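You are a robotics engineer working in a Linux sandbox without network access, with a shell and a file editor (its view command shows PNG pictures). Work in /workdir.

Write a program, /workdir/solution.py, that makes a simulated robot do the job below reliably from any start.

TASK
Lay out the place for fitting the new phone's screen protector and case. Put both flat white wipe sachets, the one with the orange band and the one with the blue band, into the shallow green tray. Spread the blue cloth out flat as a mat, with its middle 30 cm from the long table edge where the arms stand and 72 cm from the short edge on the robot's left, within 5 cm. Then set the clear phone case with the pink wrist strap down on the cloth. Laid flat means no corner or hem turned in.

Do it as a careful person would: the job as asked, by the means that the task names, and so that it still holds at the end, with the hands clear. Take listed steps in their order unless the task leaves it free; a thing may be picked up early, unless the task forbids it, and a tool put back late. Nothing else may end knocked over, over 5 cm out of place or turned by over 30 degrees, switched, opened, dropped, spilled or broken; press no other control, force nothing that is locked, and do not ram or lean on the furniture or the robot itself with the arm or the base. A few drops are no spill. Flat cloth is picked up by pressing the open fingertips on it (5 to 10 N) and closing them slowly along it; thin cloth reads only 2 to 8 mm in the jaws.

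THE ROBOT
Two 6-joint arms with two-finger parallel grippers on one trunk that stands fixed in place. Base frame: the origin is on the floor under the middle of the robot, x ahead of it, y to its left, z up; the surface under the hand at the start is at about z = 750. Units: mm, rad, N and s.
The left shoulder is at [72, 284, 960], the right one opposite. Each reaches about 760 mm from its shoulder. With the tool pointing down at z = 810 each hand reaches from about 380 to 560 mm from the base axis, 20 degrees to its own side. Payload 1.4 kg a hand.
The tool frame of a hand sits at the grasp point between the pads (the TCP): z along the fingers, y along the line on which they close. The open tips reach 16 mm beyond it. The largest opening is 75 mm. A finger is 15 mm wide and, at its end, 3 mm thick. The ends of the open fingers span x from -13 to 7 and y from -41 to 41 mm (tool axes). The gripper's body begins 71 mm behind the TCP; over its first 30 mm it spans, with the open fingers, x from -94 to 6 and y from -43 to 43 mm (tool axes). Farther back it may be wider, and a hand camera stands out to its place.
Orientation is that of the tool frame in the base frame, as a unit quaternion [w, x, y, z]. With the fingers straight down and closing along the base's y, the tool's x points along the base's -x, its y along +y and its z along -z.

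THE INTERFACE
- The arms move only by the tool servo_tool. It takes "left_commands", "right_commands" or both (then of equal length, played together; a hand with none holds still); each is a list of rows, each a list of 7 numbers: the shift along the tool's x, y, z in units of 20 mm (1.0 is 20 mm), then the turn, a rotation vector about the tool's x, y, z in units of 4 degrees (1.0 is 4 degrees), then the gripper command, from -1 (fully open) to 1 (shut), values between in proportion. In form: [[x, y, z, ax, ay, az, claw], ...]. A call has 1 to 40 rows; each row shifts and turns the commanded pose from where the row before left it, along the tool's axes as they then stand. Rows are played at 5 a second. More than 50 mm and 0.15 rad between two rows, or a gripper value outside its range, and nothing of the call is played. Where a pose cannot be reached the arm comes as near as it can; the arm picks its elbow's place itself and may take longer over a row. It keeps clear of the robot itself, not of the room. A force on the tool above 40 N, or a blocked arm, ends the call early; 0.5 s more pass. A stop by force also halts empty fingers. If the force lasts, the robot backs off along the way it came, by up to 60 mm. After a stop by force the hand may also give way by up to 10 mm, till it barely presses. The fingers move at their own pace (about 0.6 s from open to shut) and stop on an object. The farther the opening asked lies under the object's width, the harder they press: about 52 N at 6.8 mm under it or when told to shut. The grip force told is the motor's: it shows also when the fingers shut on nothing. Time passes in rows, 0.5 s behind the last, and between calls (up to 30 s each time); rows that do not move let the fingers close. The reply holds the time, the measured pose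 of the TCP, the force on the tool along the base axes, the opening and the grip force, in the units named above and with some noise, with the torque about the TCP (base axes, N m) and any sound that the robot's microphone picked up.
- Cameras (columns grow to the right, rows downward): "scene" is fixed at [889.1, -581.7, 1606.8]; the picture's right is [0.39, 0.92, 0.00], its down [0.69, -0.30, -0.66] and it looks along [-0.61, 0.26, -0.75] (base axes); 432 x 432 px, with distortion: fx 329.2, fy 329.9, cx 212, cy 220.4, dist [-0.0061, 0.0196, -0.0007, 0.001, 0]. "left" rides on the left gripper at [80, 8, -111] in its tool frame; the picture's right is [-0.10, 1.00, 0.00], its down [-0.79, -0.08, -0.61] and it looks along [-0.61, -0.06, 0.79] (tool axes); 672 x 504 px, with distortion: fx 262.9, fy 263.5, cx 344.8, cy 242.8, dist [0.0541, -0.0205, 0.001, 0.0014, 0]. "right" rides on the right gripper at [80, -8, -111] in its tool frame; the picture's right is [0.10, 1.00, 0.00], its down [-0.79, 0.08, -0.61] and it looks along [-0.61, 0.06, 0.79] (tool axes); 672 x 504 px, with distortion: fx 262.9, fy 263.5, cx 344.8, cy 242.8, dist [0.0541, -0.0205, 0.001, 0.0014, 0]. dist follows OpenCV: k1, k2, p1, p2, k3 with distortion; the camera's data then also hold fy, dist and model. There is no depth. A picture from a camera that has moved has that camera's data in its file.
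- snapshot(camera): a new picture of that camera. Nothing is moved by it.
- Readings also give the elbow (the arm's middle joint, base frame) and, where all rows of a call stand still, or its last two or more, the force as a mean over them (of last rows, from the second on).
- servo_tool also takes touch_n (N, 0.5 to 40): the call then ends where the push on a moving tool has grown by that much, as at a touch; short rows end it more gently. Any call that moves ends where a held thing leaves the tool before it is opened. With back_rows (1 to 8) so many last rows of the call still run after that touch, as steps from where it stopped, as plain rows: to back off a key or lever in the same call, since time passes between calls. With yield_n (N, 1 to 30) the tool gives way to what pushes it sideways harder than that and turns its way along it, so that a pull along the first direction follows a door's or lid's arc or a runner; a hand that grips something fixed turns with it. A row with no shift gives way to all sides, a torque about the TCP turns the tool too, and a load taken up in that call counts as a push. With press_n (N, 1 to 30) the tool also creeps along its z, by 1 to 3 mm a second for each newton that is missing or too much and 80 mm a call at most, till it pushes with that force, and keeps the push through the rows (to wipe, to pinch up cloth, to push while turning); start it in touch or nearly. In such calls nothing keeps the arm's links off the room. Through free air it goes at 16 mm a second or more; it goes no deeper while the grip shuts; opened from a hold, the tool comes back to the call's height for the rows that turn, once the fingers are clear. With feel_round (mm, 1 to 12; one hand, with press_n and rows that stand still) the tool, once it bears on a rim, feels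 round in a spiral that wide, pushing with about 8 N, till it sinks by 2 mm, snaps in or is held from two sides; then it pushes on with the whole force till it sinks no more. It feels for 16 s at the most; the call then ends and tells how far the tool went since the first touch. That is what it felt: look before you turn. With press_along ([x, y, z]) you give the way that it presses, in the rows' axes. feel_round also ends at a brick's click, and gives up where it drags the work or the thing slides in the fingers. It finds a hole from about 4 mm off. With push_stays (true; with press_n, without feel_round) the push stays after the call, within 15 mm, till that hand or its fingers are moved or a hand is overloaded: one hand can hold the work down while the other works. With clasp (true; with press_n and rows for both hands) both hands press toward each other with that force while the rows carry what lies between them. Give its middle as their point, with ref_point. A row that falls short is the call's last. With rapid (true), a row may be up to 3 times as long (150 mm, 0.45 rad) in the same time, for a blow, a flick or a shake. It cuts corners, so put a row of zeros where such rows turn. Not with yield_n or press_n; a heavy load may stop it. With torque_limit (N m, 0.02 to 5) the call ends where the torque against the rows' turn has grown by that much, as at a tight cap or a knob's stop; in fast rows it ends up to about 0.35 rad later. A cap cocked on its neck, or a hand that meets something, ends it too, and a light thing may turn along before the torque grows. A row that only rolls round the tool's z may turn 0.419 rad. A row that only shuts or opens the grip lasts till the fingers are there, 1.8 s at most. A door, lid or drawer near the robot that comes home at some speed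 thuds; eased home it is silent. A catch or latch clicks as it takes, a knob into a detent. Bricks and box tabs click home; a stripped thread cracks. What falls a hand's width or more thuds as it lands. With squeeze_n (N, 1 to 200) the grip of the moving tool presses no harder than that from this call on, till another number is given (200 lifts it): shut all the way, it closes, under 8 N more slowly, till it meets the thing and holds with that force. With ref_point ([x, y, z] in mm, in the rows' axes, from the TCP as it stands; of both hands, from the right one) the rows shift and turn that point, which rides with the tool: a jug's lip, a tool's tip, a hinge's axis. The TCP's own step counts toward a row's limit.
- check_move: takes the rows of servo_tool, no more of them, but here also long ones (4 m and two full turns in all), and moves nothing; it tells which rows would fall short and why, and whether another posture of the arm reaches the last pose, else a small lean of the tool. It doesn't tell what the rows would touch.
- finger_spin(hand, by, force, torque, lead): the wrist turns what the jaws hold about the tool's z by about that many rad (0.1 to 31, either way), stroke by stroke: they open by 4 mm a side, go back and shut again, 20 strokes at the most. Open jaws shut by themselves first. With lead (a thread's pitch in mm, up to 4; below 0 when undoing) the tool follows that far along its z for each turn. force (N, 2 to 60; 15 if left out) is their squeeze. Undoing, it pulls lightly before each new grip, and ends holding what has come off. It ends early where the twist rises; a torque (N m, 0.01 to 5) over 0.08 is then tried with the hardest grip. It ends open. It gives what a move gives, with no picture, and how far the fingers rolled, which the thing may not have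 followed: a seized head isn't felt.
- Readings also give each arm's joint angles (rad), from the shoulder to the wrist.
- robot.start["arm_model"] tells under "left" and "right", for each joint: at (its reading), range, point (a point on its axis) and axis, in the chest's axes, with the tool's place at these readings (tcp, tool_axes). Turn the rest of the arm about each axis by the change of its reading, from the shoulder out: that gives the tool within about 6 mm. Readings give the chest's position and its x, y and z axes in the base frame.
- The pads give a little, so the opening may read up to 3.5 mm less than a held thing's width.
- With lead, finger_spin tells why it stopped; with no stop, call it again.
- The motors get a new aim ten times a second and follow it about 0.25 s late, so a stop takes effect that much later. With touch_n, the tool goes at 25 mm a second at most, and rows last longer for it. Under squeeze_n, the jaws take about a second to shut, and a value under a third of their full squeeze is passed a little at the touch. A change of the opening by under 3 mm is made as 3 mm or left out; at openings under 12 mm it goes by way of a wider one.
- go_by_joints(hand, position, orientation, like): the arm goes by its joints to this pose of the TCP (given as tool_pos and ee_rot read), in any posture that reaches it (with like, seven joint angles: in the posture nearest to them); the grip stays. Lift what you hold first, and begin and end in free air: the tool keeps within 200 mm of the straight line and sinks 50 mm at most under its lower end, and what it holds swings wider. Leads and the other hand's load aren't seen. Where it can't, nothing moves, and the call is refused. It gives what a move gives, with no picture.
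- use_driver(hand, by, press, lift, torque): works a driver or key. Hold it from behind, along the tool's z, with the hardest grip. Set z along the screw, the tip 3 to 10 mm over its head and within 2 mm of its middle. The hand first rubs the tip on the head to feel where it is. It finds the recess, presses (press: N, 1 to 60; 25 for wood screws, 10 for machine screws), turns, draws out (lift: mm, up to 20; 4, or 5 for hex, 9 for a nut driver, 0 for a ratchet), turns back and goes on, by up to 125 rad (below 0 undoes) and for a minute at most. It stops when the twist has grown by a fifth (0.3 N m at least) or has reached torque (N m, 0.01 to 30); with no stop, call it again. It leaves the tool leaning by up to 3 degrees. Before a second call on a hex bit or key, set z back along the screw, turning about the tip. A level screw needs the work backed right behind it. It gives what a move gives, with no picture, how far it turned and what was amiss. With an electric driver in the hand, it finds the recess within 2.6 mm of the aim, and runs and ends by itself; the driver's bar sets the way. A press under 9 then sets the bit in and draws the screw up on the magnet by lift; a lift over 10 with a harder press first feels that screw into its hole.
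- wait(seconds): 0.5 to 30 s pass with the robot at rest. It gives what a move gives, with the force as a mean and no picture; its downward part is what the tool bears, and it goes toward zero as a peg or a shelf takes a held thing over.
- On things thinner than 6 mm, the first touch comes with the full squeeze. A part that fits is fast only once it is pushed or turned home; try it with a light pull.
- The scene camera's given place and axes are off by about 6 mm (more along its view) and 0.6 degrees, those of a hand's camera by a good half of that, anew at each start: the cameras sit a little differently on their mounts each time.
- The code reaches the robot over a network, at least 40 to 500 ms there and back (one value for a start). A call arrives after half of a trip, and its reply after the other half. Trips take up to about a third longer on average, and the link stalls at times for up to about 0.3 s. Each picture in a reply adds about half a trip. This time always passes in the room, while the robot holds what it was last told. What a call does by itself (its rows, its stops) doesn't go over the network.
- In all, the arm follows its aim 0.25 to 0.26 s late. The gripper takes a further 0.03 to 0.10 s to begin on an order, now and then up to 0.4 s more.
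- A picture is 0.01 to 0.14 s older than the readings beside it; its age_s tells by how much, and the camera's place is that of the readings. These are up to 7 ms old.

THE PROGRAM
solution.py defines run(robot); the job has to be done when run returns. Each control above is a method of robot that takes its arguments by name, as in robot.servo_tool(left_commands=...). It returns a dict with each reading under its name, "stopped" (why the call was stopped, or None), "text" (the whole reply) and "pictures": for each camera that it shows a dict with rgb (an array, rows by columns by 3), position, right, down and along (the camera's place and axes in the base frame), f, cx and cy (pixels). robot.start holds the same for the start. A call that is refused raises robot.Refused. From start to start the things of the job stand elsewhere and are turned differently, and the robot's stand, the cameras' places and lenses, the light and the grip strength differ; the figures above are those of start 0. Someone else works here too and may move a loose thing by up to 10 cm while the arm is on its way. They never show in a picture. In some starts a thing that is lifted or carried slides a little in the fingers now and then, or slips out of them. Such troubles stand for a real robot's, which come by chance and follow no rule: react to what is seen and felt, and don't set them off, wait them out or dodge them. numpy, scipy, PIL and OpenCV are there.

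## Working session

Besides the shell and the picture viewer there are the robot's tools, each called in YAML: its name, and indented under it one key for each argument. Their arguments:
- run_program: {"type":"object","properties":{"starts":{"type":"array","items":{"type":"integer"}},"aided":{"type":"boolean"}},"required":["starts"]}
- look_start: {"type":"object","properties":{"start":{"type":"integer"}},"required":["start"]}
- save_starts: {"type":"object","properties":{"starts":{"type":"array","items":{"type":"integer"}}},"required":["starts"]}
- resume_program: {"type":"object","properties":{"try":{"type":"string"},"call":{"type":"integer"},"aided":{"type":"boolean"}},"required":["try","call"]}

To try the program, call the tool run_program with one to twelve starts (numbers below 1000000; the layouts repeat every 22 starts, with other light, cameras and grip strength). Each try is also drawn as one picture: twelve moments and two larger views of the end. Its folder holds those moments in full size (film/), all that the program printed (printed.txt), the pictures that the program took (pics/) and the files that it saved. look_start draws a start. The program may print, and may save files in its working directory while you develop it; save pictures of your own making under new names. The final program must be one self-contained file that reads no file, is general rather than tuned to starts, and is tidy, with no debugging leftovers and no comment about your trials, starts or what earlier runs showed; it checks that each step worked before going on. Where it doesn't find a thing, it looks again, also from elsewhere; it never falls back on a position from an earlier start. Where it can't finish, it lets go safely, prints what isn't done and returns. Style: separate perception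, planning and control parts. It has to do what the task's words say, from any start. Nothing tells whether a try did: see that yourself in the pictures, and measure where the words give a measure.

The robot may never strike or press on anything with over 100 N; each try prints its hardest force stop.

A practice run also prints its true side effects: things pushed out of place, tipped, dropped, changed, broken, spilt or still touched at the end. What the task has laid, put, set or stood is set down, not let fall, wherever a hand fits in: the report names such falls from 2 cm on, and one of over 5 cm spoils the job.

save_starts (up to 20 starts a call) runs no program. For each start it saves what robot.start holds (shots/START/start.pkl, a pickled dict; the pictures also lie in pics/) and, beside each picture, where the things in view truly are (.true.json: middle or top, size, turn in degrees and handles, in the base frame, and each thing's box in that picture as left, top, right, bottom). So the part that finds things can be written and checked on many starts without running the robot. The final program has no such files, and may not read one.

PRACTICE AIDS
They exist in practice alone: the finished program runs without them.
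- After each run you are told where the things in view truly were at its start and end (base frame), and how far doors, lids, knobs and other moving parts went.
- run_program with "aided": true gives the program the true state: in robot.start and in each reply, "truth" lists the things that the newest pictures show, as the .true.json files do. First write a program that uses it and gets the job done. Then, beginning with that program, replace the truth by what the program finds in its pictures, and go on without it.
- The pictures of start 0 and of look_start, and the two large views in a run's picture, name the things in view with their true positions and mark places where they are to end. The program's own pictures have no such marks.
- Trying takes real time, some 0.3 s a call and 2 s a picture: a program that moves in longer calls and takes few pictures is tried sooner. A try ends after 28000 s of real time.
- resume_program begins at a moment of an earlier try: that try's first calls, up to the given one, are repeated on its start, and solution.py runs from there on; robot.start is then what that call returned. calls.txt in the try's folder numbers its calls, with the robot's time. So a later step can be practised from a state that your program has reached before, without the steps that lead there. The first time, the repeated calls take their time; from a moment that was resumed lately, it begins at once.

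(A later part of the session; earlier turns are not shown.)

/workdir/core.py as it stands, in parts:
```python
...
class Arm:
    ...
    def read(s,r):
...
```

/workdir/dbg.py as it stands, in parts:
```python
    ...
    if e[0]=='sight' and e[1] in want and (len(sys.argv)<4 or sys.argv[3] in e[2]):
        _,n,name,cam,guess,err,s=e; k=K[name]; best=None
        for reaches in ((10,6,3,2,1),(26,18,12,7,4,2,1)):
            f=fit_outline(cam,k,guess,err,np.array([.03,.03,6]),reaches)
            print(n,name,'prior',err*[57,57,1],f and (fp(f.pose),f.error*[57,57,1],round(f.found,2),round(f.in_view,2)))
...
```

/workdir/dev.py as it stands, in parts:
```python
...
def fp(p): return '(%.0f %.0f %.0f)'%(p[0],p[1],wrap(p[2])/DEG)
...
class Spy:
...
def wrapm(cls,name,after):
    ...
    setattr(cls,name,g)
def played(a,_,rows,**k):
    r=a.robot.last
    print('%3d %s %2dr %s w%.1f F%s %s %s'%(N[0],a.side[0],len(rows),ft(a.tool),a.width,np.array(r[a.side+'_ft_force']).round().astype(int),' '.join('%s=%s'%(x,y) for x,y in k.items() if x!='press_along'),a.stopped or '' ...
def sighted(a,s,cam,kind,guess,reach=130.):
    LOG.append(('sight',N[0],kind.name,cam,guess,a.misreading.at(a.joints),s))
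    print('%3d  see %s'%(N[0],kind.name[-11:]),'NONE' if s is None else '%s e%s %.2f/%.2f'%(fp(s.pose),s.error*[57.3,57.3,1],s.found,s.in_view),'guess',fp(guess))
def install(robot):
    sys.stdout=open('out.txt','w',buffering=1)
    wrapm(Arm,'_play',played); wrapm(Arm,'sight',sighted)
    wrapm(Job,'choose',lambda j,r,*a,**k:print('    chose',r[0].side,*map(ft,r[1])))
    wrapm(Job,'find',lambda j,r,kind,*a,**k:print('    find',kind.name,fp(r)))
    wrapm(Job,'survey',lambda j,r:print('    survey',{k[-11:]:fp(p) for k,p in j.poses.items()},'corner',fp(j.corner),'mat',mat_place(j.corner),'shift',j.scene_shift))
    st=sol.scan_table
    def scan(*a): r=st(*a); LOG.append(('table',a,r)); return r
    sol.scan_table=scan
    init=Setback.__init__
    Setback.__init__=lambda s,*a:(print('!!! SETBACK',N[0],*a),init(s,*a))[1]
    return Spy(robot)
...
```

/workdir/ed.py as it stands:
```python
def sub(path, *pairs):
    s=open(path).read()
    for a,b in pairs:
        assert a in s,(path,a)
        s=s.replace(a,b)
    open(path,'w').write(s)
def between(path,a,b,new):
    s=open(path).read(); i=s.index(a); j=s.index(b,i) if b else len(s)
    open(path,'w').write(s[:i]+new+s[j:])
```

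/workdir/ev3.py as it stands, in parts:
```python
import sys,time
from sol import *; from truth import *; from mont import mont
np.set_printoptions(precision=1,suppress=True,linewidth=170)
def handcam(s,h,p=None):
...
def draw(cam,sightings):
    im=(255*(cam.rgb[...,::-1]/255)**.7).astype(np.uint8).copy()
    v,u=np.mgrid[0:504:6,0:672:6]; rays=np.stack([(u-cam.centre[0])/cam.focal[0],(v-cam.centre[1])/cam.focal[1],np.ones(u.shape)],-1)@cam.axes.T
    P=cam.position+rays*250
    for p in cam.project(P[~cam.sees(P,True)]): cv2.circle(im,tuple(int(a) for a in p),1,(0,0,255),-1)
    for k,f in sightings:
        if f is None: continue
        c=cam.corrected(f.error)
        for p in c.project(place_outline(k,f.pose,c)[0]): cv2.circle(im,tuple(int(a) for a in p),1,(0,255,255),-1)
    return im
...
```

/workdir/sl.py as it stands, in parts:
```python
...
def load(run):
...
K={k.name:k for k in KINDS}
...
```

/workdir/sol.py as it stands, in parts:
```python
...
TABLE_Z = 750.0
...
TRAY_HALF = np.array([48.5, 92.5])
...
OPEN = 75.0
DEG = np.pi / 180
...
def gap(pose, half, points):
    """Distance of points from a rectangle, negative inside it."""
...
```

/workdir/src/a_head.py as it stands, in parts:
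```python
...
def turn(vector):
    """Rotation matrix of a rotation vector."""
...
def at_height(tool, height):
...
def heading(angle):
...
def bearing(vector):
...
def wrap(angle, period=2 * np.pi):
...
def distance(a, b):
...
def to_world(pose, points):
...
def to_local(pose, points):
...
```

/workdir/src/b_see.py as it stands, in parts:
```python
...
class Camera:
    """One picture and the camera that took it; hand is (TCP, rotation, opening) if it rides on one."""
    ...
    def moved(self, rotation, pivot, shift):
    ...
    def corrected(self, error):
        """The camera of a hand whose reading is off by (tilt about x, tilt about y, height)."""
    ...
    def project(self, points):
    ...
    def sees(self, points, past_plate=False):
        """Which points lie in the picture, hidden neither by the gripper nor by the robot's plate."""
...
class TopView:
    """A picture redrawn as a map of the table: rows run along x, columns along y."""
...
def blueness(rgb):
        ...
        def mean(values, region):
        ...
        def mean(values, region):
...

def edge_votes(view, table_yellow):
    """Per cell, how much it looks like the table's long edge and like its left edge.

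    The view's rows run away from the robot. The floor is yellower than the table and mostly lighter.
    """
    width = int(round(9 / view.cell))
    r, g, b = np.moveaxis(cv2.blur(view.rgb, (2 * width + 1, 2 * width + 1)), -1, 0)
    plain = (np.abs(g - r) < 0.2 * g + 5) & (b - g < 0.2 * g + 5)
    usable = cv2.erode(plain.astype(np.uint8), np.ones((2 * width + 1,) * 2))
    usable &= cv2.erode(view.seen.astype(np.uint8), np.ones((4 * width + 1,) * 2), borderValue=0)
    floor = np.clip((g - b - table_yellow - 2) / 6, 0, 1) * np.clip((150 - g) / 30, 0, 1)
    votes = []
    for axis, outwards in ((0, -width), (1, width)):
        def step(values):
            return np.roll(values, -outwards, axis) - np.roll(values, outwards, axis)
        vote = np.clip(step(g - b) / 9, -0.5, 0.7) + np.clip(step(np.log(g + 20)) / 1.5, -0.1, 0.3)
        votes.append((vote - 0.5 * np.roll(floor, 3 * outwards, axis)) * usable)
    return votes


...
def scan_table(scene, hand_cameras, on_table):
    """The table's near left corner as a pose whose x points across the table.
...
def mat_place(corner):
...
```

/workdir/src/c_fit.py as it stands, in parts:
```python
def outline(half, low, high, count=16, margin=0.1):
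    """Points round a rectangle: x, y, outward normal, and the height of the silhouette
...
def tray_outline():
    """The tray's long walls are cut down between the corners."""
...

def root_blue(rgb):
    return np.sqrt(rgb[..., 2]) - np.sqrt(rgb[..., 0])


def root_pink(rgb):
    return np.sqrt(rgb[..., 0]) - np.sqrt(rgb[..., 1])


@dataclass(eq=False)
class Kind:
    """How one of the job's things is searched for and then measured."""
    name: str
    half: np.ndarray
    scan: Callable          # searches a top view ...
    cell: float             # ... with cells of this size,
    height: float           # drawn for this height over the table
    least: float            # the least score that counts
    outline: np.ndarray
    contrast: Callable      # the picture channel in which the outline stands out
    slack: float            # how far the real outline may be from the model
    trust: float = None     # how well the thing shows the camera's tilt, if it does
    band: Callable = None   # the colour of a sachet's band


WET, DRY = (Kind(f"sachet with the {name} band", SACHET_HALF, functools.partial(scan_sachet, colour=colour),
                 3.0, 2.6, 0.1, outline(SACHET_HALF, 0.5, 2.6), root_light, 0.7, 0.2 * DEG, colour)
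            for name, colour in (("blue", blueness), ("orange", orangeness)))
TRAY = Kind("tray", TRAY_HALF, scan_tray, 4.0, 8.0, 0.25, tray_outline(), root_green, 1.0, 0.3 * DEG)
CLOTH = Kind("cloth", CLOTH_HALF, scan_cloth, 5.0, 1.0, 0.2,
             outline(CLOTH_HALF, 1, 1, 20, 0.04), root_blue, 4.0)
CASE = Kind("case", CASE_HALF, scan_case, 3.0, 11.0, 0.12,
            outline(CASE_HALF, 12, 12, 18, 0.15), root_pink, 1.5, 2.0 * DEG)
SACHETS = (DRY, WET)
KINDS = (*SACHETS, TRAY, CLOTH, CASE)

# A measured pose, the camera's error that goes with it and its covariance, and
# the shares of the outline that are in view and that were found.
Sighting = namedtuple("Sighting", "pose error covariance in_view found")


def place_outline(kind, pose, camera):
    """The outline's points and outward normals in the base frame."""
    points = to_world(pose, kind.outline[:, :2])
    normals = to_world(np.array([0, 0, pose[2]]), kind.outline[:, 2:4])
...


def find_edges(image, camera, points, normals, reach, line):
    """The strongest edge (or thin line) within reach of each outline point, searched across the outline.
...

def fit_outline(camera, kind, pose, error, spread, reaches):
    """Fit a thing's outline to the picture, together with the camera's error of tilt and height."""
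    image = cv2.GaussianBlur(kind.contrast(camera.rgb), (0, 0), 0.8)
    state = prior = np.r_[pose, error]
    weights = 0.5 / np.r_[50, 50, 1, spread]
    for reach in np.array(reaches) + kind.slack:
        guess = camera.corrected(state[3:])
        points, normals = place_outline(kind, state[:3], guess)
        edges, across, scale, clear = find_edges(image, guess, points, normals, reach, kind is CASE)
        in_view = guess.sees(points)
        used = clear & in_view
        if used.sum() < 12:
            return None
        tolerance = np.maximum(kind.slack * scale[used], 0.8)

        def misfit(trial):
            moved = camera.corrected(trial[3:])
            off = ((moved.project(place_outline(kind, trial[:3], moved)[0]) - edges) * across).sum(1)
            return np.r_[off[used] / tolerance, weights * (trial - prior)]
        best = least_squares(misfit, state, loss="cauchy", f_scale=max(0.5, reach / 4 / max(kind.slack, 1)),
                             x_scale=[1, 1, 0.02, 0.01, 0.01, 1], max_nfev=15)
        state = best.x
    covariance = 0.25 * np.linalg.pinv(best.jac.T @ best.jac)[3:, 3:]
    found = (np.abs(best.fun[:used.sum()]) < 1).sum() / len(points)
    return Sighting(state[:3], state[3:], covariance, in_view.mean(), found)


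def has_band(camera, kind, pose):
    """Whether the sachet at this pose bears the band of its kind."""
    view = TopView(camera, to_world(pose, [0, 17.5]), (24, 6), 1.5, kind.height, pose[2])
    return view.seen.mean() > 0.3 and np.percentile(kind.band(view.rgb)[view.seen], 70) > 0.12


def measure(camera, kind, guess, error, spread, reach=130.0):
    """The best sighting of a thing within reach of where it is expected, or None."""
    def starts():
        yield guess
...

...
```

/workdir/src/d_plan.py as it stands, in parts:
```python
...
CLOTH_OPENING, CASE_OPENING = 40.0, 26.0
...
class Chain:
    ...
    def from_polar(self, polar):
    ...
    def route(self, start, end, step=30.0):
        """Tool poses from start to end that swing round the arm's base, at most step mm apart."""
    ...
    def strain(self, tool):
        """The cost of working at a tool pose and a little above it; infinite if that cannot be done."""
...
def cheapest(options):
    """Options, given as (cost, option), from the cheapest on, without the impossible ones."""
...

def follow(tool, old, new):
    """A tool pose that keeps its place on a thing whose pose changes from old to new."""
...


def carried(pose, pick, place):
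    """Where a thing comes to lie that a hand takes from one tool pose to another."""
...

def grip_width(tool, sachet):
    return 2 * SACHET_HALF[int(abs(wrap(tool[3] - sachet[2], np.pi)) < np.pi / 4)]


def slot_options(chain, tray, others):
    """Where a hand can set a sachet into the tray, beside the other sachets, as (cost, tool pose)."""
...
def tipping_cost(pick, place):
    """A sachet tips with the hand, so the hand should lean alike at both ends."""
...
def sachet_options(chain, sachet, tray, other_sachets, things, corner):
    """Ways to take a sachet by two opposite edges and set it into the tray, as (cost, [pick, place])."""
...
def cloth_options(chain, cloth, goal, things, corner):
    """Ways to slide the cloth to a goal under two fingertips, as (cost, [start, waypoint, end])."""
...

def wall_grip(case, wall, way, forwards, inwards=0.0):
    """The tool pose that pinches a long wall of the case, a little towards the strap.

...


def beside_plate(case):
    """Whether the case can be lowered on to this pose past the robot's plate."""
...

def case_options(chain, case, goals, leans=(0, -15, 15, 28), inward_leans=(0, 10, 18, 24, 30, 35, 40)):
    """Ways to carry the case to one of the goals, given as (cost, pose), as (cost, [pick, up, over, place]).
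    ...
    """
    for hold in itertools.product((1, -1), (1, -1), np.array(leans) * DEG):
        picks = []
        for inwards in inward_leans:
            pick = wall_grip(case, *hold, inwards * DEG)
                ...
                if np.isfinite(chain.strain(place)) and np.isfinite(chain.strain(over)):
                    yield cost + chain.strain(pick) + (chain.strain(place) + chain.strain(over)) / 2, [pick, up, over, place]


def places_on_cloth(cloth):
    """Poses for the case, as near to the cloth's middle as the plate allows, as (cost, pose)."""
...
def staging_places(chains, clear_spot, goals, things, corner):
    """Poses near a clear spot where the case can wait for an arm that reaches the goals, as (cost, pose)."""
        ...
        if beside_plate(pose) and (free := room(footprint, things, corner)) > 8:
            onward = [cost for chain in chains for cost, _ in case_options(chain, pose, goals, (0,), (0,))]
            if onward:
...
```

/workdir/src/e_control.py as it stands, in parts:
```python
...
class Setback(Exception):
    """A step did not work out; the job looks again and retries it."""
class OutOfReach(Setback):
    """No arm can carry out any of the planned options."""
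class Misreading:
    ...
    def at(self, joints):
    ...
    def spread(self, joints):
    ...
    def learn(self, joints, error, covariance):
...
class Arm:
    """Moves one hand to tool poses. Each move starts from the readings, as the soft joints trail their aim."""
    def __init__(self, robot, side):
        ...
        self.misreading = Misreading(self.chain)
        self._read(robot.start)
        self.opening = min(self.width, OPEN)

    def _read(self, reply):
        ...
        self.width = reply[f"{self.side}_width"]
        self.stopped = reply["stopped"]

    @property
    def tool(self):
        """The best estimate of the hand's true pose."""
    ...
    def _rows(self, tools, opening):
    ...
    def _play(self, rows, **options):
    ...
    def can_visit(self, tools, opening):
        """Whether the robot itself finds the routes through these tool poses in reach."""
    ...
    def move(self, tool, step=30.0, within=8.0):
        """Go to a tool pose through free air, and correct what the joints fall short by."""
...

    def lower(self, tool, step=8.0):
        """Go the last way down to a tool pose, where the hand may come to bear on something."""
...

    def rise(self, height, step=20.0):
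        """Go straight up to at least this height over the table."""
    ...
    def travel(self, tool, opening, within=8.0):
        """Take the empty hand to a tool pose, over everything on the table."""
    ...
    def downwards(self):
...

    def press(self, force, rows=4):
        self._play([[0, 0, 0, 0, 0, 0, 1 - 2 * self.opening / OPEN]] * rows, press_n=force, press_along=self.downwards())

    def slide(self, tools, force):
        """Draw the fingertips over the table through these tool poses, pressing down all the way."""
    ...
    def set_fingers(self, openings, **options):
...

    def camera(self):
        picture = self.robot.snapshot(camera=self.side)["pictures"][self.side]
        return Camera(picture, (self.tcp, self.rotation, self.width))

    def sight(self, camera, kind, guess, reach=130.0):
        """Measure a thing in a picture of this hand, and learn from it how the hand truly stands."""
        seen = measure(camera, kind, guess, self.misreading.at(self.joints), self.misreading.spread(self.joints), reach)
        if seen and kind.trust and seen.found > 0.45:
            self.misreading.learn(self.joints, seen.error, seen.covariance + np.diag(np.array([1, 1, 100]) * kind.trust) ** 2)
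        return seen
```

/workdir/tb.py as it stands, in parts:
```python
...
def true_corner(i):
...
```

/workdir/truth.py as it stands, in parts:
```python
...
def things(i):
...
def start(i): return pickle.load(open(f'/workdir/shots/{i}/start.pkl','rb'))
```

```bash
cd /workdir && python3 - <<'EOF'
from sl import *
from scipy.optimize import minimize
L={e[1]:e for e in load('018_start18') if e[0]=='sight'}
a,b=L[88],L[94]; ref=b[3].corrected(b[6].error)
print('88 axes',a[3].axes.round(3).tolist(),'pivot',a[3].pivot,'eye',a[3].eye); print('94 eye',b[3].eye, 'tool_axes',a[3].tool_axes.round(2).tolist(),b[3].tool_axes.round(2).tolist())
def feat(c):
    v=TopView(c,(550,290),150,2.0,2); g=np.log(v.rgb.mean(-1)+20); return cv2.GaussianBlur(g,(0,0),S)-cv2.GaussianBlur(g,(0,0),S*3),cv2.erode(v.seen.astype(np.uint8),np.ones((13,13)))>0
x=np.array([1.6,-9.2,0,0,0,15.])
for S in (4,2,1):
    R,m=feat(ref)
    def cost(x):
        F,n=feat(a[3].moved(turn(x[:3]*DEG),a[3].position,x[3:])); k=m&n
        return -np.corrcoef(R[k],F[k])[0,1]
    r=minimize(cost,x,method='Powell',options=dict(xtol=.05,ftol=1e-3)); x=r.x; print(x,r.fun)
EOF
```

```text
88 axes [[0.718, 0.547, 0.431], [0.693, -0.624, -0.361], [0.071, 0.558, -0.827]] pivot [546.2 297.4 835.2] eye [  80.5    8.  -108.1]
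94 eye [  80.9    7.4 -111.3] tool_axes [[-0.1, -0.79, -0.6], [0.99, -0.08, -0.07], [0.01, -0.61, 0.79]] [[-0.1, -0.79, -0.61], [1.0, -0.08, -0.06], [-0.0, -0.61, 0.79]]
[-0.2 -9.1 -0.6  0.8 -0.5 11. ] -0.9442013462731939
[ 0.4 -9.3 -0.2 -0.3 -3.3 10.4] -0.9390059301769353
[ 0.4 -9.3 -0.3 -0.2 -3.3 10.8] -0.9317146927187058
```

```bash
cd /workdir && python3 - <<'EOF'
from sl import *
import pickle
for r in ('018_start5','018_start7','018_start12','018_start18'):
    s=start(int(r.split('start')[1])); eye={h:handcam(s,h).eye for h in('left','right')}
    out=[]
    for e in load(r):
        if e[0]=='sight':
            d=min(np.linalg.norm(e[3].eye-v) for v in eye.values()); out.append((e[1],round(d,1)))
    print(r,eye['left'].round(1),[o for o in dict(out).items() if o[1]>0.75], np.median([o[1] for o in out]))
EOF
cat runs/018_start18/pics/105_left.json | tr -d '\n ' | cut -c1-900
```

```text
018_start5 [  80.     8.3 -111. ] [(19, np.float64(1.4)), (23, np.float64(1.0)), (27, np.float64(1.3)), (31, np.float64(0.8)), (40, np.float64(0.8)), (55, np.float64(0.8)), (116, np.float64(0.8))] 0.4
018_start7 [  79.9    7.7 -110.9] [(7, np.float64(0.9)), (57, np.float64(0.9)), (72, np.float64(1.0)), (103, np.float64(0.8)), (127, np.float64(0.9)), (134, np.float64(1.0)), (138, np.float64(1.1)), (150, np.float64(2.1)), (155, np.float64(1.1)), (158, np.float64(0.9)), (161, np.float64(0.9)), (170, np.float64(0.9)), (177, np.float64(0.9)), (183, np.float64(1.1))] 0.7
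018_start12 [  81.2    7.7 -111.3] [(9, np.float64(1.2)), (26, np.float64(1.3)), (58, np.float64(0.9)), (62, np.float64(1.0)), (75, np.float64(0.9)), (105, np.float64(1.0)), (125, np.float64(1.8)), (131, np.float64(1.3)), (144, np.float64(1.1)), (148, np.float64(1.6)), (151, np.float64(1.3))] 0.6499999999999999
018_start18 [  80.7    8.1 -110.9] [(60, np.float64(0.9)), (88, np.float64(2.8)), (94, np.float64(0.8)), (114, np.float64(1.4)), (118, np.float64(1.0)), (129, np.float64(1.1))] 0.4
{"position":[488.3,344.7,947.6],"right":[0.7178,0.6926,0.0715],"down":[0.5469,-0.6244,0.5577],"along":[0.4308,-0.3612,-0.8269],"f":262.9,"cx":344.8,"cy":242.8,"fy":263.5,"dist":[0.0541,-0.0205,0.001,0.0014,0],"model":"radial","age_s":0.056}
```

```bash
cd /workdir && python3 - <<'EOF'
from tb import *
P=[];B=[]
for i in range(102):
    s=start(i); cam=Camera(s['pictures']['scene']); tc=true_corner(i)
    case=np.array([*to_world(tc,[372,-116]),tc[2]-133*DEG])
    v=TopView(cam,to_world(tc,[334,-81]),(20,40),4.,3,tc[2]); P.append(np.percentile(v.rgb.min(-1),70))
    v=TopView(cam,to_world(case,[50,68]),14,4.,3); B.append(np.percentile(v.rgb.min(-1),30))
print(np.percentile(P,[0,2,5,10,50,100]),np.percentile(B,[0,50,90,95,98,100]))
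# paper and protector in the case's frame
T=things(18); case=np.array([572,334,-133*DEG])
print(to_local(case,np.array(T['paper sleeve']['corners'])[:,:2]).round())
for n in('screen protector','backing film'):
    t=T[n]; p=np.array([*t['centre'][:2],t['yaw']*DEG]); print(to_local(case,to_world(p,np.array(t['size'][:2])/2*[[1,1],[1,-1],[-1,-1],[-1,1]])).round())
EOF
```

```text
[120.5 129.1 132.4 138.6 170.4 221.1] [  4.   20.9  48.5  54.5  63.1 106.2]
[[  16.   34.]
 [ -77.  -87.]
 [ -13. -137.]
 [  80.  -14.]]
[[  87.    2.]
 [  -9. -126.]
 [ -67.  -82.]
 [  29.   46.]]
[[  86.    2.]
 [ -10. -125.]
 [ -73.  -78.]
 [  23.   50.]]
```

```bash
cd /workdir && python3 - <<'EOF'
from ed import *
# ---- perception
sub('src/b_see.py',('def edge_votes(','''def white_spots(camera, centre):
    """The places round a centre where something white, such as paper, covers the table."""
    view = TopView(camera, centre, 140, 4.0, 3.0)
    return view.xy[view.rgb.min(-1) > 110]


def edge_votes('''))
between('src/c_fit.py','@dataclass(eq=False)','def place_outline(','''@dataclass(eq=False)
class Kind:
    """How one of the job's things is searched for and then measured."""
    name: str
    half: np.ndarray
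    scan: Callable              # searches a top view ...
    cell: float                 # ... with cells of this size,
    height: float               # drawn for this height over the table
    least: float                # the score from which a place is worth a closer look
    sure: float                 # the score from which a place counts without a fitted outline
    outline: np.ndarray = None  # what a stiff thing's fit follows, ...
    contrast: Callable = None   # ... in which picture channel,
    slack: float = None         # how far the real outline may be from it
    trust: float = None         # and how well the fit shows the camera's tilt
    band: Callable = None       # the colour of a sachet's band


WET, DRY = (Kind(f"sachet with the {name} band", SACHET_HALF, functools.partial(scan_sachet, colour=colour),
                 3.0, 2.6, 0.1, np.inf, outline(SACHET_HALF, 0.5, 2.6), root_light, 0.7, 0.2 * DEG, colour)
            for name, colour in (("blue", blueness), ("orange", orangeness)))
TRAY = Kind("tray", TRAY_HALF, scan_tray, 4.0, 8.0, 0.25, 0.4, tray_outline(), root_green, 1.0, 0.3 * DEG)
CLOTH = Kind("cloth", CLOTH_HALF, scan_cloth, 4.0, 1.0, 0.2, 0.4)
CASE = Kind("case", CASE_HALF, scan_case, 3.0, 11.0, 0.12, 0.3,
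            outline(CASE_HALF, 12, 12, 18, 0.15), root_pink, 1.5, 1.5 * DEG)
SACHETS = (DRY, WET)
KINDS = (*SACHETS, TRAY, CLOTH, CASE)

# A measured pose, the camera's error that goes with it and its covariance, and
# the shares of the outline that are in view and that were found.
Sighting = namedtuple("Sighting", "pose error covariance in_view found")


''')
between('src/c_fit.py','def root_blue','def root_pink','')
between('src/c_fit.py','def fit_outline(','def has_band(','''def fit_outline(camera, kind, pose, error, spread, reaches):
    """Fit a thing's outline to the picture, together with the camera's error of tilt and height."""
    image = cv2.GaussianBlur(kind.contrast(camera.rgb), (0, 0), 0.8)
    state = prior = np.r_[pose, error]
    weights = np.r_[0.01, 0.01, 0.5, 0.7 * kind.slack ** 2 / np.array(spread)]
    for reach in np.array(reaches) + kind.slack:
        guess = camera.corrected(state[3:])
        points, normals = place_outline(kind, state[:3], guess)
        edges, across, scale, clear = find_edges(image, guess, points, normals, reach, kind is CASE)
        in_view = guess.sees(points)
        used = clear & in_view
        if used.sum() < 12:
            return None
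        tolerance = np.maximum(kind.slack * scale[used], 0.8)
        outlying = max(0.5, reach / 4 / max(kind.slack, 1))

        def offsets(trial):
            moved = camera.corrected(trial[3:])
            return ((moved.project(place_outline(kind, trial[:3], moved)[0]) - edges) * across).sum(1)[used] / tolerance

        def misfit(trial):
            off = offsets(trial) / outlying
            return np.r_[outlying * np.sign(off) * np.sqrt(np.log1p(off ** 2)), weights * (trial - prior)]
        best = least_squares(misfit, state, x_scale=[1, 1, 0.02, 0.01, 0.01, 1], max_nfev=15)
        state = best.x
    covariance = 0.25 * np.linalg.pinv(best.jac.T @ best.jac)[3:, 3:]
    return Sighting(state[:3], state[3:], covariance, in_view.mean(), (np.abs(offsets(state)) < 1).sum() / len(points))


''')
between('src/c_fit.py','def measure(',None,'''def best_fit(camera, kind, starts, error, spread):
    """The best plausible fit of a thing's outline from any of these poses, or None."""
    best = None
    for pose, reaches in itertools.product(starts, ((10, 6, 3, 2, 1), (26, 18, 12, 7, 4, 2, 1))):
        seen = fit_outline(camera, kind, pose, error, spread, reaches)
        if (seen and seen.found >= max(0.22, 0.72 * seen.in_view, best.found if best else 0)
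                and (np.abs(seen.error - error) < 4 * np.array(spread)).all()
                and (kind.band is None or has_band(camera.corrected(seen.error), kind, seen.pose))):
            best = seen
            if best.found > 0.85 * best.in_view:
                break
    return best


def measure(camera, kind, guess, error, spread):
    """The sighting of a thing at or near the pose where it is expected, or None."""
    stiff = kind.outline is not None
    near = best_fit(camera, kind, [guess], error, spread) if stiff else None
    if near and near.found > 0.85 * near.in_view:
        return near
    scanned = kind.scan(TopView(camera.corrected(error), guess, 130 + kind.half[1], kind.cell, kind.height))
    if kind.band is None:
        for _, pose in scanned:
            pose[2] = guess[2] + wrap(pose[2] - guess[2], np.pi / 2 if kind is CLOTH else np.pi)
    fits = [near, best_fit(camera, kind, [pose for _, pose in scanned], error, spread)] if stiff else []
    score, pose = scanned[0]
    rough = Sighting(pose, error, None, 0, 0) if score > kind.sure else None
    return max(filter(None, fits), key=lambda seen: seen.found, default=rough)


''')
# ---- planning
between('src/d_plan.py','def wall_grip(','def beside_plate(','''def wall_grip(case, wall, along, way, forwards, inwards=0.0):
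    """The tool pose that pinches a long wall of the case.

    Far from the arm, the fingers lean into the case; the lower one then comes down on the table.
    """
    point = to_world(case, [wall * (CASE_HALF[0] - 4 * np.sin(inwards)), along])
    height = CASE_OPENING / 2 * np.sin(inwards)
    return np.array([*point, TABLE_Z + height, case[2] + way * np.pi / 2, forwards, wall * way * inwards])


def wall_spots(case, white):
    """The best place to pinch on each long wall, as (cost, wall, along).

    Near the strap its weight is borne best; over paper the outer finger would pinch that up too.
    """
    def cost(wall, along):
        to_paper = distance(white, to_world(case, [wall * (CASE_HALF[0] + 8), along])).min(initial=35)
        return (35 - to_paper) / 2 + (60 - along) / 60
    return [min((cost(wall, along), wall, along) for along in (60, 30, 0, -30, -60)) for wall in (1, -1)]


''')
sub('src/d_plan.py',('def case_options(chain, case, goals, leans','def case_options(chain, case, white, goals, leans'),
('''    for hold in itertools.product((1, -1), (1, -1), np.array(leans) * DEG):
        picks = []
''','''    for (awkward, *spot), way, forwards in itertools.product(wall_spots(case, white), (1, -1), np.array(leans) * DEG):
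        hold, picks = (*spot, way, forwards), []
'''),
('''                    yield cost + chain.strain(pick) + (chain.strain(place) + chain.strain(over)) / 2, [pick, up, over, place]
''','''                    strain = chain.strain(pick) + (chain.strain(place) + chain.strain(over)) / 2
                    yield cost + awkward + strain, [pick, up, over, place]
'''),
('case_options(chain, pose, goals, (0,), (0,))','case_options(chain, pose, np.empty((0, 2)), goals, (0,), (0,))'))
# ---- control
between('src/e_control.py','    def lower(','    def rise(','''    def touch_down(self, tool, force):
        """Go the last way down to a tool pose, and on until the hand bears on something."""
        self._play(self._rows(self.chain.route(self.tool, tool, 7.0), self.opening))
        self.press(force)

''')
between('src/e_control.py','    def press(','    def slide(','''    def press(self, force):
        """Creep down until the fingertips push with this force."""
        for _ in range(3):
            before = self.height
            self._play([[0, 0, 0, 0, 0, 0, 1 - 2 * self.opening / OPEN]] * 4, press_n=force, press_along=self.downwards())
            if before - self.height < 5:
                return

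''')
between('src/e_control.py','    def camera(',None,'''    def camera(self):
        """A picture from the hand, once the soft joints have come to rest."""
        self._read(self.robot.wait(seconds=0.5))
        picture = self.robot.snapshot(camera=self.side)["pictures"][self.side]
        return Camera(picture, (self.tcp, self.rotation, self.width))

    def corrected(self, camera):
        return camera.corrected(self.misreading.at(self.joints))

    def sight(self, camera, kind, guess):
        """The pose of a thing in a picture of this hand, or None. A good fit also tells how the hand truly stands."""
        seen = measure(camera, kind, guess, self.misreading.at(self.joints), self.misreading.spread(self.joints))
        if seen and seen.found > 0.45:
            doubt = np.diag(np.array([1, 1, 100]) * kind.trust) ** 2
            self.misreading.learn(self.joints, seen.error, seen.covariance + doubt)
        return seen and seen.pose


''')
EOF
cat src/f_job.py | sed -n 1,400p | wc -l
```

```text
351
```

```bash
cd /workdir && cat > src/f_job.py <<'EOF'
# ----------------------------------------------------------------------- job

LOOK_HIGH, LOOK_LOW = 75.0, 30.0    # heights of the fingertips for the first and the last look at a thing
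CARRY_HEIGHT = 40.0
SQUEEZE = 25.0
LIGHT_PRESS, CLOTH_PRESS, SACHET_PRESS = 2.5, 4.0, 10.0


class Job:
    def __init__(self, robot):
        self.robot = robot
        self.arms = [Arm(robot, side) for side in ("left", "right")]
        self.poses = {}                 # the last known pose of each kind of thing
        self.not_there = []             # (kind, pose) where a close look found nothing
        self.grips = []                 # the tool poses that were tried; a retry prefers others
        self.scene_shift = np.zeros(3)  # brings the scene camera into line with the hands
        self.view = None                # the last picture that plans can be based on
        self.corner = self.mat = None   # the table's corner, and the place for the cloth as the hands find it
        self.clear_spot = None          # where the cloth lay at first

    # Looking

    def park(self, but=None):
        for arm in self.arms:
            rest = arm.chain.from_polar([210, np.sign(arm.chain.base[1]) * 0.15, TABLE_Z + 290, 0, 0.3, 0])
            if arm is not but and arm.taken_at is None and np.linalg.norm(arm.tool[:3] - rest[:3]) > 35:
                arm.travel(rest, arm.opening, within=30)

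    def overview(self):
        """A scene picture with the free hands out of the way."""
        self.park()
        picture = self.robot.snapshot(camera="scene")["pictures"]["scene"]
        self.view = Camera(picture).moved(np.eye(3), 0, self.scene_shift)
        return self.view

    def nearest_arm(self, place):
        return min(self.arms, key=lambda arm: distance(place, arm.chain.base))

    def look_down(self, arm, place, yaw=None):
        """A picture from high over a place, or from as near to it as the arm comes with ease."""
        radius, swing = distance(place, arm.chain.base), bearing(place[:2] - arm.chain.base)
        roll = 0 if yaw is None else np.clip(wrap(yaw - swing), -1.8, 1.8)
        self.park(but=arm)
        arm.travel(arm.chain.from_polar([np.clip(radius, 230, 410), swing, TABLE_Z + 170, roll, 0, 0]), 0, within=30)
        return arm.camera()

    def candidates(self, camera, kind):
        """Likely poses of a thing in a picture, the best first."""
        def doubt(pose):
            return sum(kind is other and distance(pose, place) < 45 for other, place in self.not_there)
        found = kind.scan(TopView(camera, (400, -30), (450, 680), kind.cell, kind.height))
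        scored = [(score * 0.6 ** doubt(pose), pose) for score, pose in found]
        return cheapest((-score, pose) for score, pose in scored if score > kind.least)

    def find(self, kind, scene=None):
        """Search the table for a thing: in the scene picture and, failing that, with the hands' cameras."""
        for pose in self.candidates(scene or self.overview(), kind):
            return pose
        for (swing, radius), arm in itertools.product(((-0.7, 340), (0.2, 300), (-0.3, 410), (1.1, 300)), self.arms):
            if all(other.taken_at is None for other in self.arms):
                camera = self.look_down(arm, arm.chain.base + radius * heading(np.sign(arm.chain.base[1]) * swing))
                for guess in self.candidates(arm.corrected(camera), kind):
                    if (pose := arm.sight(camera, kind, guess)) is not None:
                        return pose
        self.not_there = [spot for spot in self.not_there if spot[0] is not kind]
        raise Setback(f"the {kind.name} was not found")

    def pose_of(self, kind):
        if kind not in self.poses:
            self.poses[kind] = self.find(kind)
        return self.poses[kind]

    def look_again(self, arm, camera, kind):
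        """Bring a thing's pose up to date from a hand's picture; it is forgotten if the thing is not in it."""
        expected = self.pose_of(kind)
        pose = arm.sight(camera, kind, expected)
        if pose is None:
            del self.poses[kind]
            return False
        if kind is TRAY:
            self.poses.update((sachet, carried(self.poses[sachet], expected, pose))
                              for sachet in SACHETS if sachet in self.poses and self.in_tray(sachet))
        self.poses[kind] = pose
        return True

    def others(self, kind):
        return [(other, pose) for other, pose in self.poses.items() if other is not kind]

    def survey(self):
        """Find the things, bring the scene camera into line with the hands, and find the table's corner."""
        scene = self.overview()
        on_table = np.array([self.find(kind, scene) for kind in (TRAY, CLOTH, CASE)])
        tray, rough = on_table[0], scan_table(scene, [], on_table[:, :2])
        arm = self.nearest_arm(to_world(rough, [200, -170]))
        tray_from_hand = arm.sight(self.look_down(arm, tray), TRAY, tray)
        views = []
        for spot, yaw in (([280, -130], 20), ([130, -200], 90)):
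            camera = self.look_down(arm, to_world(rough, spot), rough[2] + yaw * DEG)
            arm.sight(camera, TRAY, tray)
            views.append(arm.corrected(camera))
        scene = self.overview()
        if tray_from_hand is None or distance(self.find(TRAY, scene), tray) > 12:
            raise Setback("the tray is not where it was expected")
        shift = np.array([*(tray_from_hand - tray)[:2], 0])
        self.scene_shift += shift
        scene = scene.moved(np.eye(3), 0, shift)
        self.poses = {kind: pose for kind in KINDS for pose in self.candidates(scene, kind)[:1]}
        self.corner = scan_table(scene, views, on_table[:, :2])
        self.mat = mat_place(self.corner)

    # Taking and setting down

    def feasible(self, arm, tools, opening):
        stops = []
        for tool in tools:
            above = at_height(tool, CARRY_HEIGHT)
            stops += [above, tool, above] if tool[2] < above[2] else [tool]
        return arm.can_visit(stops, opening)

    def choose(self, options, opening, arms=None):
        """The arm and the tool poses of the best option that the robot can carry out."""
        def doubt(arm, tool):
            tried = sum(distance(tool, old) < 40 and np.abs(wrap(tool[3:] - old[3:])).max() < 0.15 for old in self.grips)
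            at_hand = distance(tool, arm.tool) < 120 and abs(wrap(tool[3] - arm.tool[3])) < 0.6
            return 2 * tried - at_hand
        ranked = cheapest((cost + doubt(arm, tools[0]), (arm, tools))
                          for arm in arms or self.arms for cost, tools in options(arm.chain) if np.isfinite(cost))
        blocked = []
        for arm, tools in ranked[:150]:
            if not any(tools[0] is grip for grip in blocked):
                self.park(but=arm)
                if self.feasible(arm, tools, opening):
                    return arm, tools
                if not self.feasible(arm, tools[:1], opening):
                    blocked.append(tools[0])
        raise OutOfReach("no hand can reach it")

    def approach(self, kind, options, opening):
        """Bring a hand just over its grip on a thing, which is measured anew on the way down."""
        arm, height = None, LOOK_HIGH
        for _ in range(9):
            pose = self.pose_of(kind)
            if arm is None:
                planned = pose
                arm, tools = self.choose(lambda chain: options(chain, planned), opening)
                if distance(tools[0], arm.tool) > 40 or np.abs(wrap(tools[0][3:] - arm.tool[3:])).max() > 0.3:
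                    height = LOOK_HIGH
            grip = follow(tools[0], planned, pose)
            arm.travel(at_height(grip, height), opening, within=12 if height == LOOK_HIGH else 5)
            camera = arm.camera()
            if not self.look_again(arm, camera, kind):
                self.not_there.append((kind, pose))
                self.grips.append(grip)
                raise Setback(f"the {kind.name} is not where it was expected")
            self.view, pose = arm.corrected(camera), self.poses[kind]
            grip = follow(tools[0], planned, pose)
            shifted = distance(pose, planned) > 12 or abs(wrap(pose[2] - planned[2])) > 0.15
            if shifted or not self.feasible(arm, [grip, *tools[1:]], opening):
                arm = None
            elif height == LOOK_LOW and distance(grip, arm.tool) < 8 and abs(arm.height - height) < 10:
                return arm, [grip, *tools[1:]]
            height = LOOK_LOW
        raise Setback(f"the hand did not settle over the {kind.name}")

    def lift(self, arm, pick):
        self.grips.append(pick)
        arm.taken_at = pick
        arm.rise(CARRY_HEIGHT, 6.0)

    def set_down(self, arm, place):
        arm.touch_down(place, LIGHT_PRESS)
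        arm.set_fingers([min(arm.width + 13, OPEN)] * 4)
        arm.taken_at = None
        arm.rise(55, 10.0)

    def recover(self):
        """After a setback, put back what a hand may still hold, and lift the hands."""
        for arm in self.arms:
            if arm.taken_at is not None:
                with contextlib.suppress(Setback, self.robot.Refused):
                    arm.move(at_height(arm.taken_at, max(arm.height, CARRY_HEIGHT)), 15.0)
            if arm.taken_at is not None:
                self.set_down(arm, at_height(arm.tool, 12))
            arm.rise(55, 10.0)

    # The sachets

    def in_tray(self, kind):
        return gap(self.pose_of(TRAY), TRAY_HALF - [26, 24], self.pose_of(kind)[:2]) < 0

    def put_sachet(self, kind):
        def others():
            return [pose for other, pose in self.others(kind) if other in SACHETS]

        def options(chain, pose):
            return sachet_options(chain, pose, self.pose_of(TRAY), others(), self.others(kind), self.corner)

        def slots(chain):
            return [(cost + tipping_cost(pick, tool), [tool]) for cost, tool in slot_options(chain, self.pose_of(TRAY), others())]
        tray = self.pose_of(TRAY)
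        arm, (pick, place) = self.approach(kind, options, OPEN)
        sachet = self.poses.pop(kind)
        arm.touch_down(at_height(pick, -4), SACHET_PRESS)
        arm.set_fingers([*np.linspace(71, 43, 8), 0, 0, 0], squeeze_n=SQUEEZE)
        self.lift(arm, pick)
        if abs(arm.width - grip_width(pick, sachet)) > 5:
            raise Setback(f"the {kind.name} was not gripped")
        for _ in range(4):
            arm.move(at_height(place, CARRY_HEIGHT), 15.0)
            seen = self.look_again(arm, arm.camera(), TRAY)
            place, tray = follow(place, tray, self.pose_of(TRAY)), self.pose_of(TRAY)
            if seen and distance(place, arm.tool) < 30:
                break
            _, (place,) = self.choose(slots, 0, [arm])
        else:
            raise Setback("the tray was not seen under the hand")
        arm.move(at_height(place, CARRY_HEIGHT), 8.0, within=5)
        self.set_down(arm, at_height(place, 4))
        self.poses[kind] = carried(sachet, pick[[0, 1, 3]], place[[0, 1, 3]])

    def check_tray(self, sachets):
        arm = self.nearest_arm(self.pose_of(TRAY))
        camera = self.look_down(arm, self.pose_of(TRAY))
        for kind in (TRAY, *sachets):
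            self.look_again(arm, camera, kind)
        for kind in sachets:
            if kind not in self.poses or not self.in_tray(kind):
                raise Setback(f"the {kind.name} is not seen in the tray")

    def fill_tray(self):
        for count, kind in enumerate(SACHETS, 1):
            missing = not self.in_tray(kind)
            if missing:
                self.put_sachet(kind)
            if missing or count == len(SACHETS):
                self.check_tray(SACHETS[:count])

    # The cloth

    def lay_cloth(self):
        def options(chain, pose):
            return cloth_options(chain, pose, self.mat, self.others(CLOTH), self.corner)
        if self.case_on_cloth() and distance(self.pose_of(CLOTH), self.mat) < 32:
            return
        for allowed in (14, 14, 20, 30):
            from_afar = self.candidates(self.overview(), CLOTH)
            arm, (start, waypoint, _) = self.approach(CLOTH, options, CLOTH_OPENING)
            cloth = self.pose_of(CLOTH)
            for pose in from_afar[:1]:
                if distance(pose, cloth) < 35:      # the table's edges were measured in the scene picture too
                    self.mat = mat_place(self.corner) + 0.7 * (cloth - pose)[:2]
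            if self.clear_spot is None:
                self.clear_spot = cloth[:2]
            if distance(cloth, self.mat) < allowed:
                arm.rise(55)
                return
            end = np.array([*(start[:2] + self.mat - cloth[:2]), *start[2:]])
            self.grips.append(start)
            del self.poses[CLOTH]
            arm.touch_down(start, CLOTH_PRESS)
            arm.slide([waypoint, end] if distance(start, end) > 60 else [end], CLOTH_PRESS)
            arm.rise(55, 10.0)
            self.poses[CLOTH] = np.array([*self.mat, cloth[2]])
        raise Setback("the cloth does not come to its place")

    # The case

    def case_on_cloth(self):
        return CASE in self.poses and distance(self.poses[CASE], self.pose_of(CLOTH)) < 42

    def carry_case(self, goals, on_to_cloth):
        def options(chain, pose):
            return case_options(chain, pose, sheets(self.view, pose), goals)
        self.overview()
        arm, (pick, up, over, place) = self.approach(CASE, options, CASE_OPENING)
        case = self.poses.pop(CASE)
        arm.touch_down(pick, LIGHT_PRESS)
        arm.set_fingers([20, 14, 14])
        arm.press(LIGHT_PRESS)
        arm.set_fingers([0] * 5, squeeze_n=SQUEEZE)
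        self.lift(arm, pick)
        if arm.width < 0.3:
            raise Setback("the case was not gripped")
        arm.move(up, 15.0, within=20)
        arm.move(over, 22.0, within=12)
        arm.move(at_height(place, CARRY_HEIGHT), 12.0)
        cloth = self.pose_of(CLOTH)
        if on_to_cloth and (seen := arm.sight(arm.camera(), CLOTH, cloth)) is not None:
            place[:2] += (seen - cloth)[:2]
            self.poses[CLOTH] = seen
            arm.move(at_height(place, CARRY_HEIGHT), 8.0, within=6)
        self.set_down(arm, at_height(place, 3))
        self.poses[CASE] = carried(case, pick[[0, 1, 3]], place[[0, 1, 3]])

    def set_case(self):
        self.pose_of(CASE)
        if not self.case_on_cloth():
            goals = list(places_on_cloth(self.pose_of(CLOTH)))
            try:
                self.carry_case(goals, True)
            except OutOfReach:
                chains = [arm.chain for arm in self.arms]
                self.carry_case(list(staging_places(chains, self.clear_spot, goals, self.others(CASE), self.corner)), False)
                self.carry_case(goals, True)
        arm = self.nearest_arm(self.pose_of(CLOTH))
        camera = self.look_down(arm, self.pose_of(CLOTH))
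        for kind in (CASE, CLOTH):
            self.look_again(arm, camera, kind)
        if not self.case_on_cloth():
            raise Setback("the case is not seen on the cloth")

    # All steps

    def attempt(self, step, tries=6):
        for _ in range(tries):
            try:
                step()
                return True
            except (Setback, self.robot.Refused) as trouble:
                print(f"Setback: {trouble}")
                with contextlib.suppress(Setback, self.robot.Refused):
                    self.recover()
        return False

    def work(self):
        """Go through the steps in their order until a round finds nothing left to do. Returns what is not done."""
        steps = {"both sachets in the tray": self.fill_tray,
                 "the cloth flat at its place": self.lay_cloth,
                 "the case on the cloth": self.set_case}
        if not self.attempt(self.survey, 3):
            return list(steps)
        for _ in range(4):
            handled = len(self.grips)
            for index, step in enumerate(steps.values()):
                if not self.attempt(step):
                    return list(steps)[index:]
            if len(self.grips) == handled:
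                return []
        return ["the last check"]


def run(robot):
    job = Job(robot)
    undone = job.work()
    job.attempt(job.park, 2)
    print("Not done: " + "; ".join(undone) if undone else "The job is done.")
EOF
python3 - <<'EOF'
from ed import *
between('src/b_see.py','def white_spots(','def edge_votes(','''def sheets(camera, centre):
    """The places round a centre where white paper or blue cloth covers the table."""
    view = TopView(camera, centre, 140, 4.0, 3.0)
    return view.xy[(view.rgb.min(-1) > 110) | (blueness(view.rgb) > 0.4)]


''')
between('src/d_plan.py','def follow(','def grip_width(','''def carried(pose, old, new):
    """The pose of a thing that rides on another whose pose changes from old to new."""
    return np.array([*to_world(new, to_local(old, pose[:2])), pose[2] + new[2] - old[2]])


def follow(tool, old, new):
    """A tool pose that keeps its place on a thing whose pose changes from old to new."""
    x, y, yaw = carried(tool[[0, 1, 3]], old, new)
    return np.array([x, y, tool[2], yaw, *tool[4:]])


''')
s=open('src/d_plan.py').read().replace('white','covered').replace('to_paper','to_sheet').replace('over paper the outer','over paper or cloth the outer'); open('src/d_plan.py','w').write(s)
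sub('src/e_control.py',('''        self._read(robot.start)
''','''        self.taken_at = None    # the tool pose at which the hand took what it holds
        self._read(robot.start)
'''),('''        self.stopped = reply["stopped"]
''','''        self.stopped = reply["stopped"]
        if "left the tool" in (self.stopped or ""):
            self.taken_at = None
'''))
sub('dev.py',('''def sighted(a,s,cam,kind,guess,reach=130.):
    LOG.append(('sight',N[0],kind.name,cam,guess,a.misreading.at(a.joints),s))
''','''def sighted(_,s,cam,kind,guess,err,spread):
    LOG.append(('sight',N[0],kind.name,cam,guess,err,s,spread))
'''),("wrapm(Arm,'sight',sighted)","ms=sol.measure; sol.measure=lambda *a:(lambda s:(sighted(None,s,*a),s)[1])(ms(*a))"),
("{k[-11:]:fp(p)","{k.name[-11:]:fp(p)"),
("def played(a,_,rows,**k):\n    r=a.robot.last","def played(a,_,rows,**k):\n    r=a.robot.last"))
sub('dbg.py',("_,n,name,cam,guess,err,s=e;","_,n,name,cam,guess,err,s,spread=e;"),("np.array([.03,.03,6]),reaches","spread,reaches"))
sub('ev3.py',("        if f is None: continue\n","        if f is None: continue\n        if k.outline is None: k=dataclasses.replace(k,outline=outline(k.half,1,1))\n"),("import sys,time\n","import sys,time,dataclasses\n"))
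EOF
sh build.sh; python3 -c "import sol"; cat > ev7.py <<'EOF'
# re-measure logged sightings with the present code
import sys,glob,time
from sl import *
from dev import fp
from multiprocessing import Pool
def one(r):
    out=[]
    for e in load(r):
        if e[0]!='sight': continue
        _,n,name,cam,guess,err,s=e[:7]; k=K[name]; t=time.time()
        f=measure(cam,k,guess,err,e[7] if len(e)>7 else np.array([.03,.03,6]))
        if (f is None)!=(s is None) or (f and (distance(f.pose,s.pose)>float(sys.argv[1]) or (f.found==0 and k is not CLOTH))):
            out.append('%s %3d %s old %s new %s %.1fs'%(r,n,name[-11:],s and fp(s.pose)+str(s.error*[57,57,1]),f and fp(f.pose)+str(f.error*[57,57,1])+'%.2f/%.2f'%(f.found,f.in_view),time.time()-t))
    return out
if __name__=='__main__':
    print('\n'.join(sum(Pool(2).map(one,sys.argv[2:]),[])))
EOF
OMP_NUM_THREADS=1 python3 ev7.py 7 018_start5 018_start7 018_start12 018_start18 | grep -v cloth
```

```text
018_start7  33 tray old None new (505 -103 131)[ 6.1 -0.2 -2.3]0.55/0.76 0.6s
018_start7  38 tray old None new (492 -104 130)[4.  0.7 1.8]0.00/0.00 0.6s
018_start7  42 tray old (491 -108 133)[ 5.  -0.2 -0. ] new (492 -100 130)[4.8 0.1 0.3]0.00/0.00 0.6s
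018_start12 144 case old (348 -58 158)[-8.1 -0.9 19. ] new (345 -50 158)[-2.6  0.4  7.9]0.68/0.78 0.0s
```

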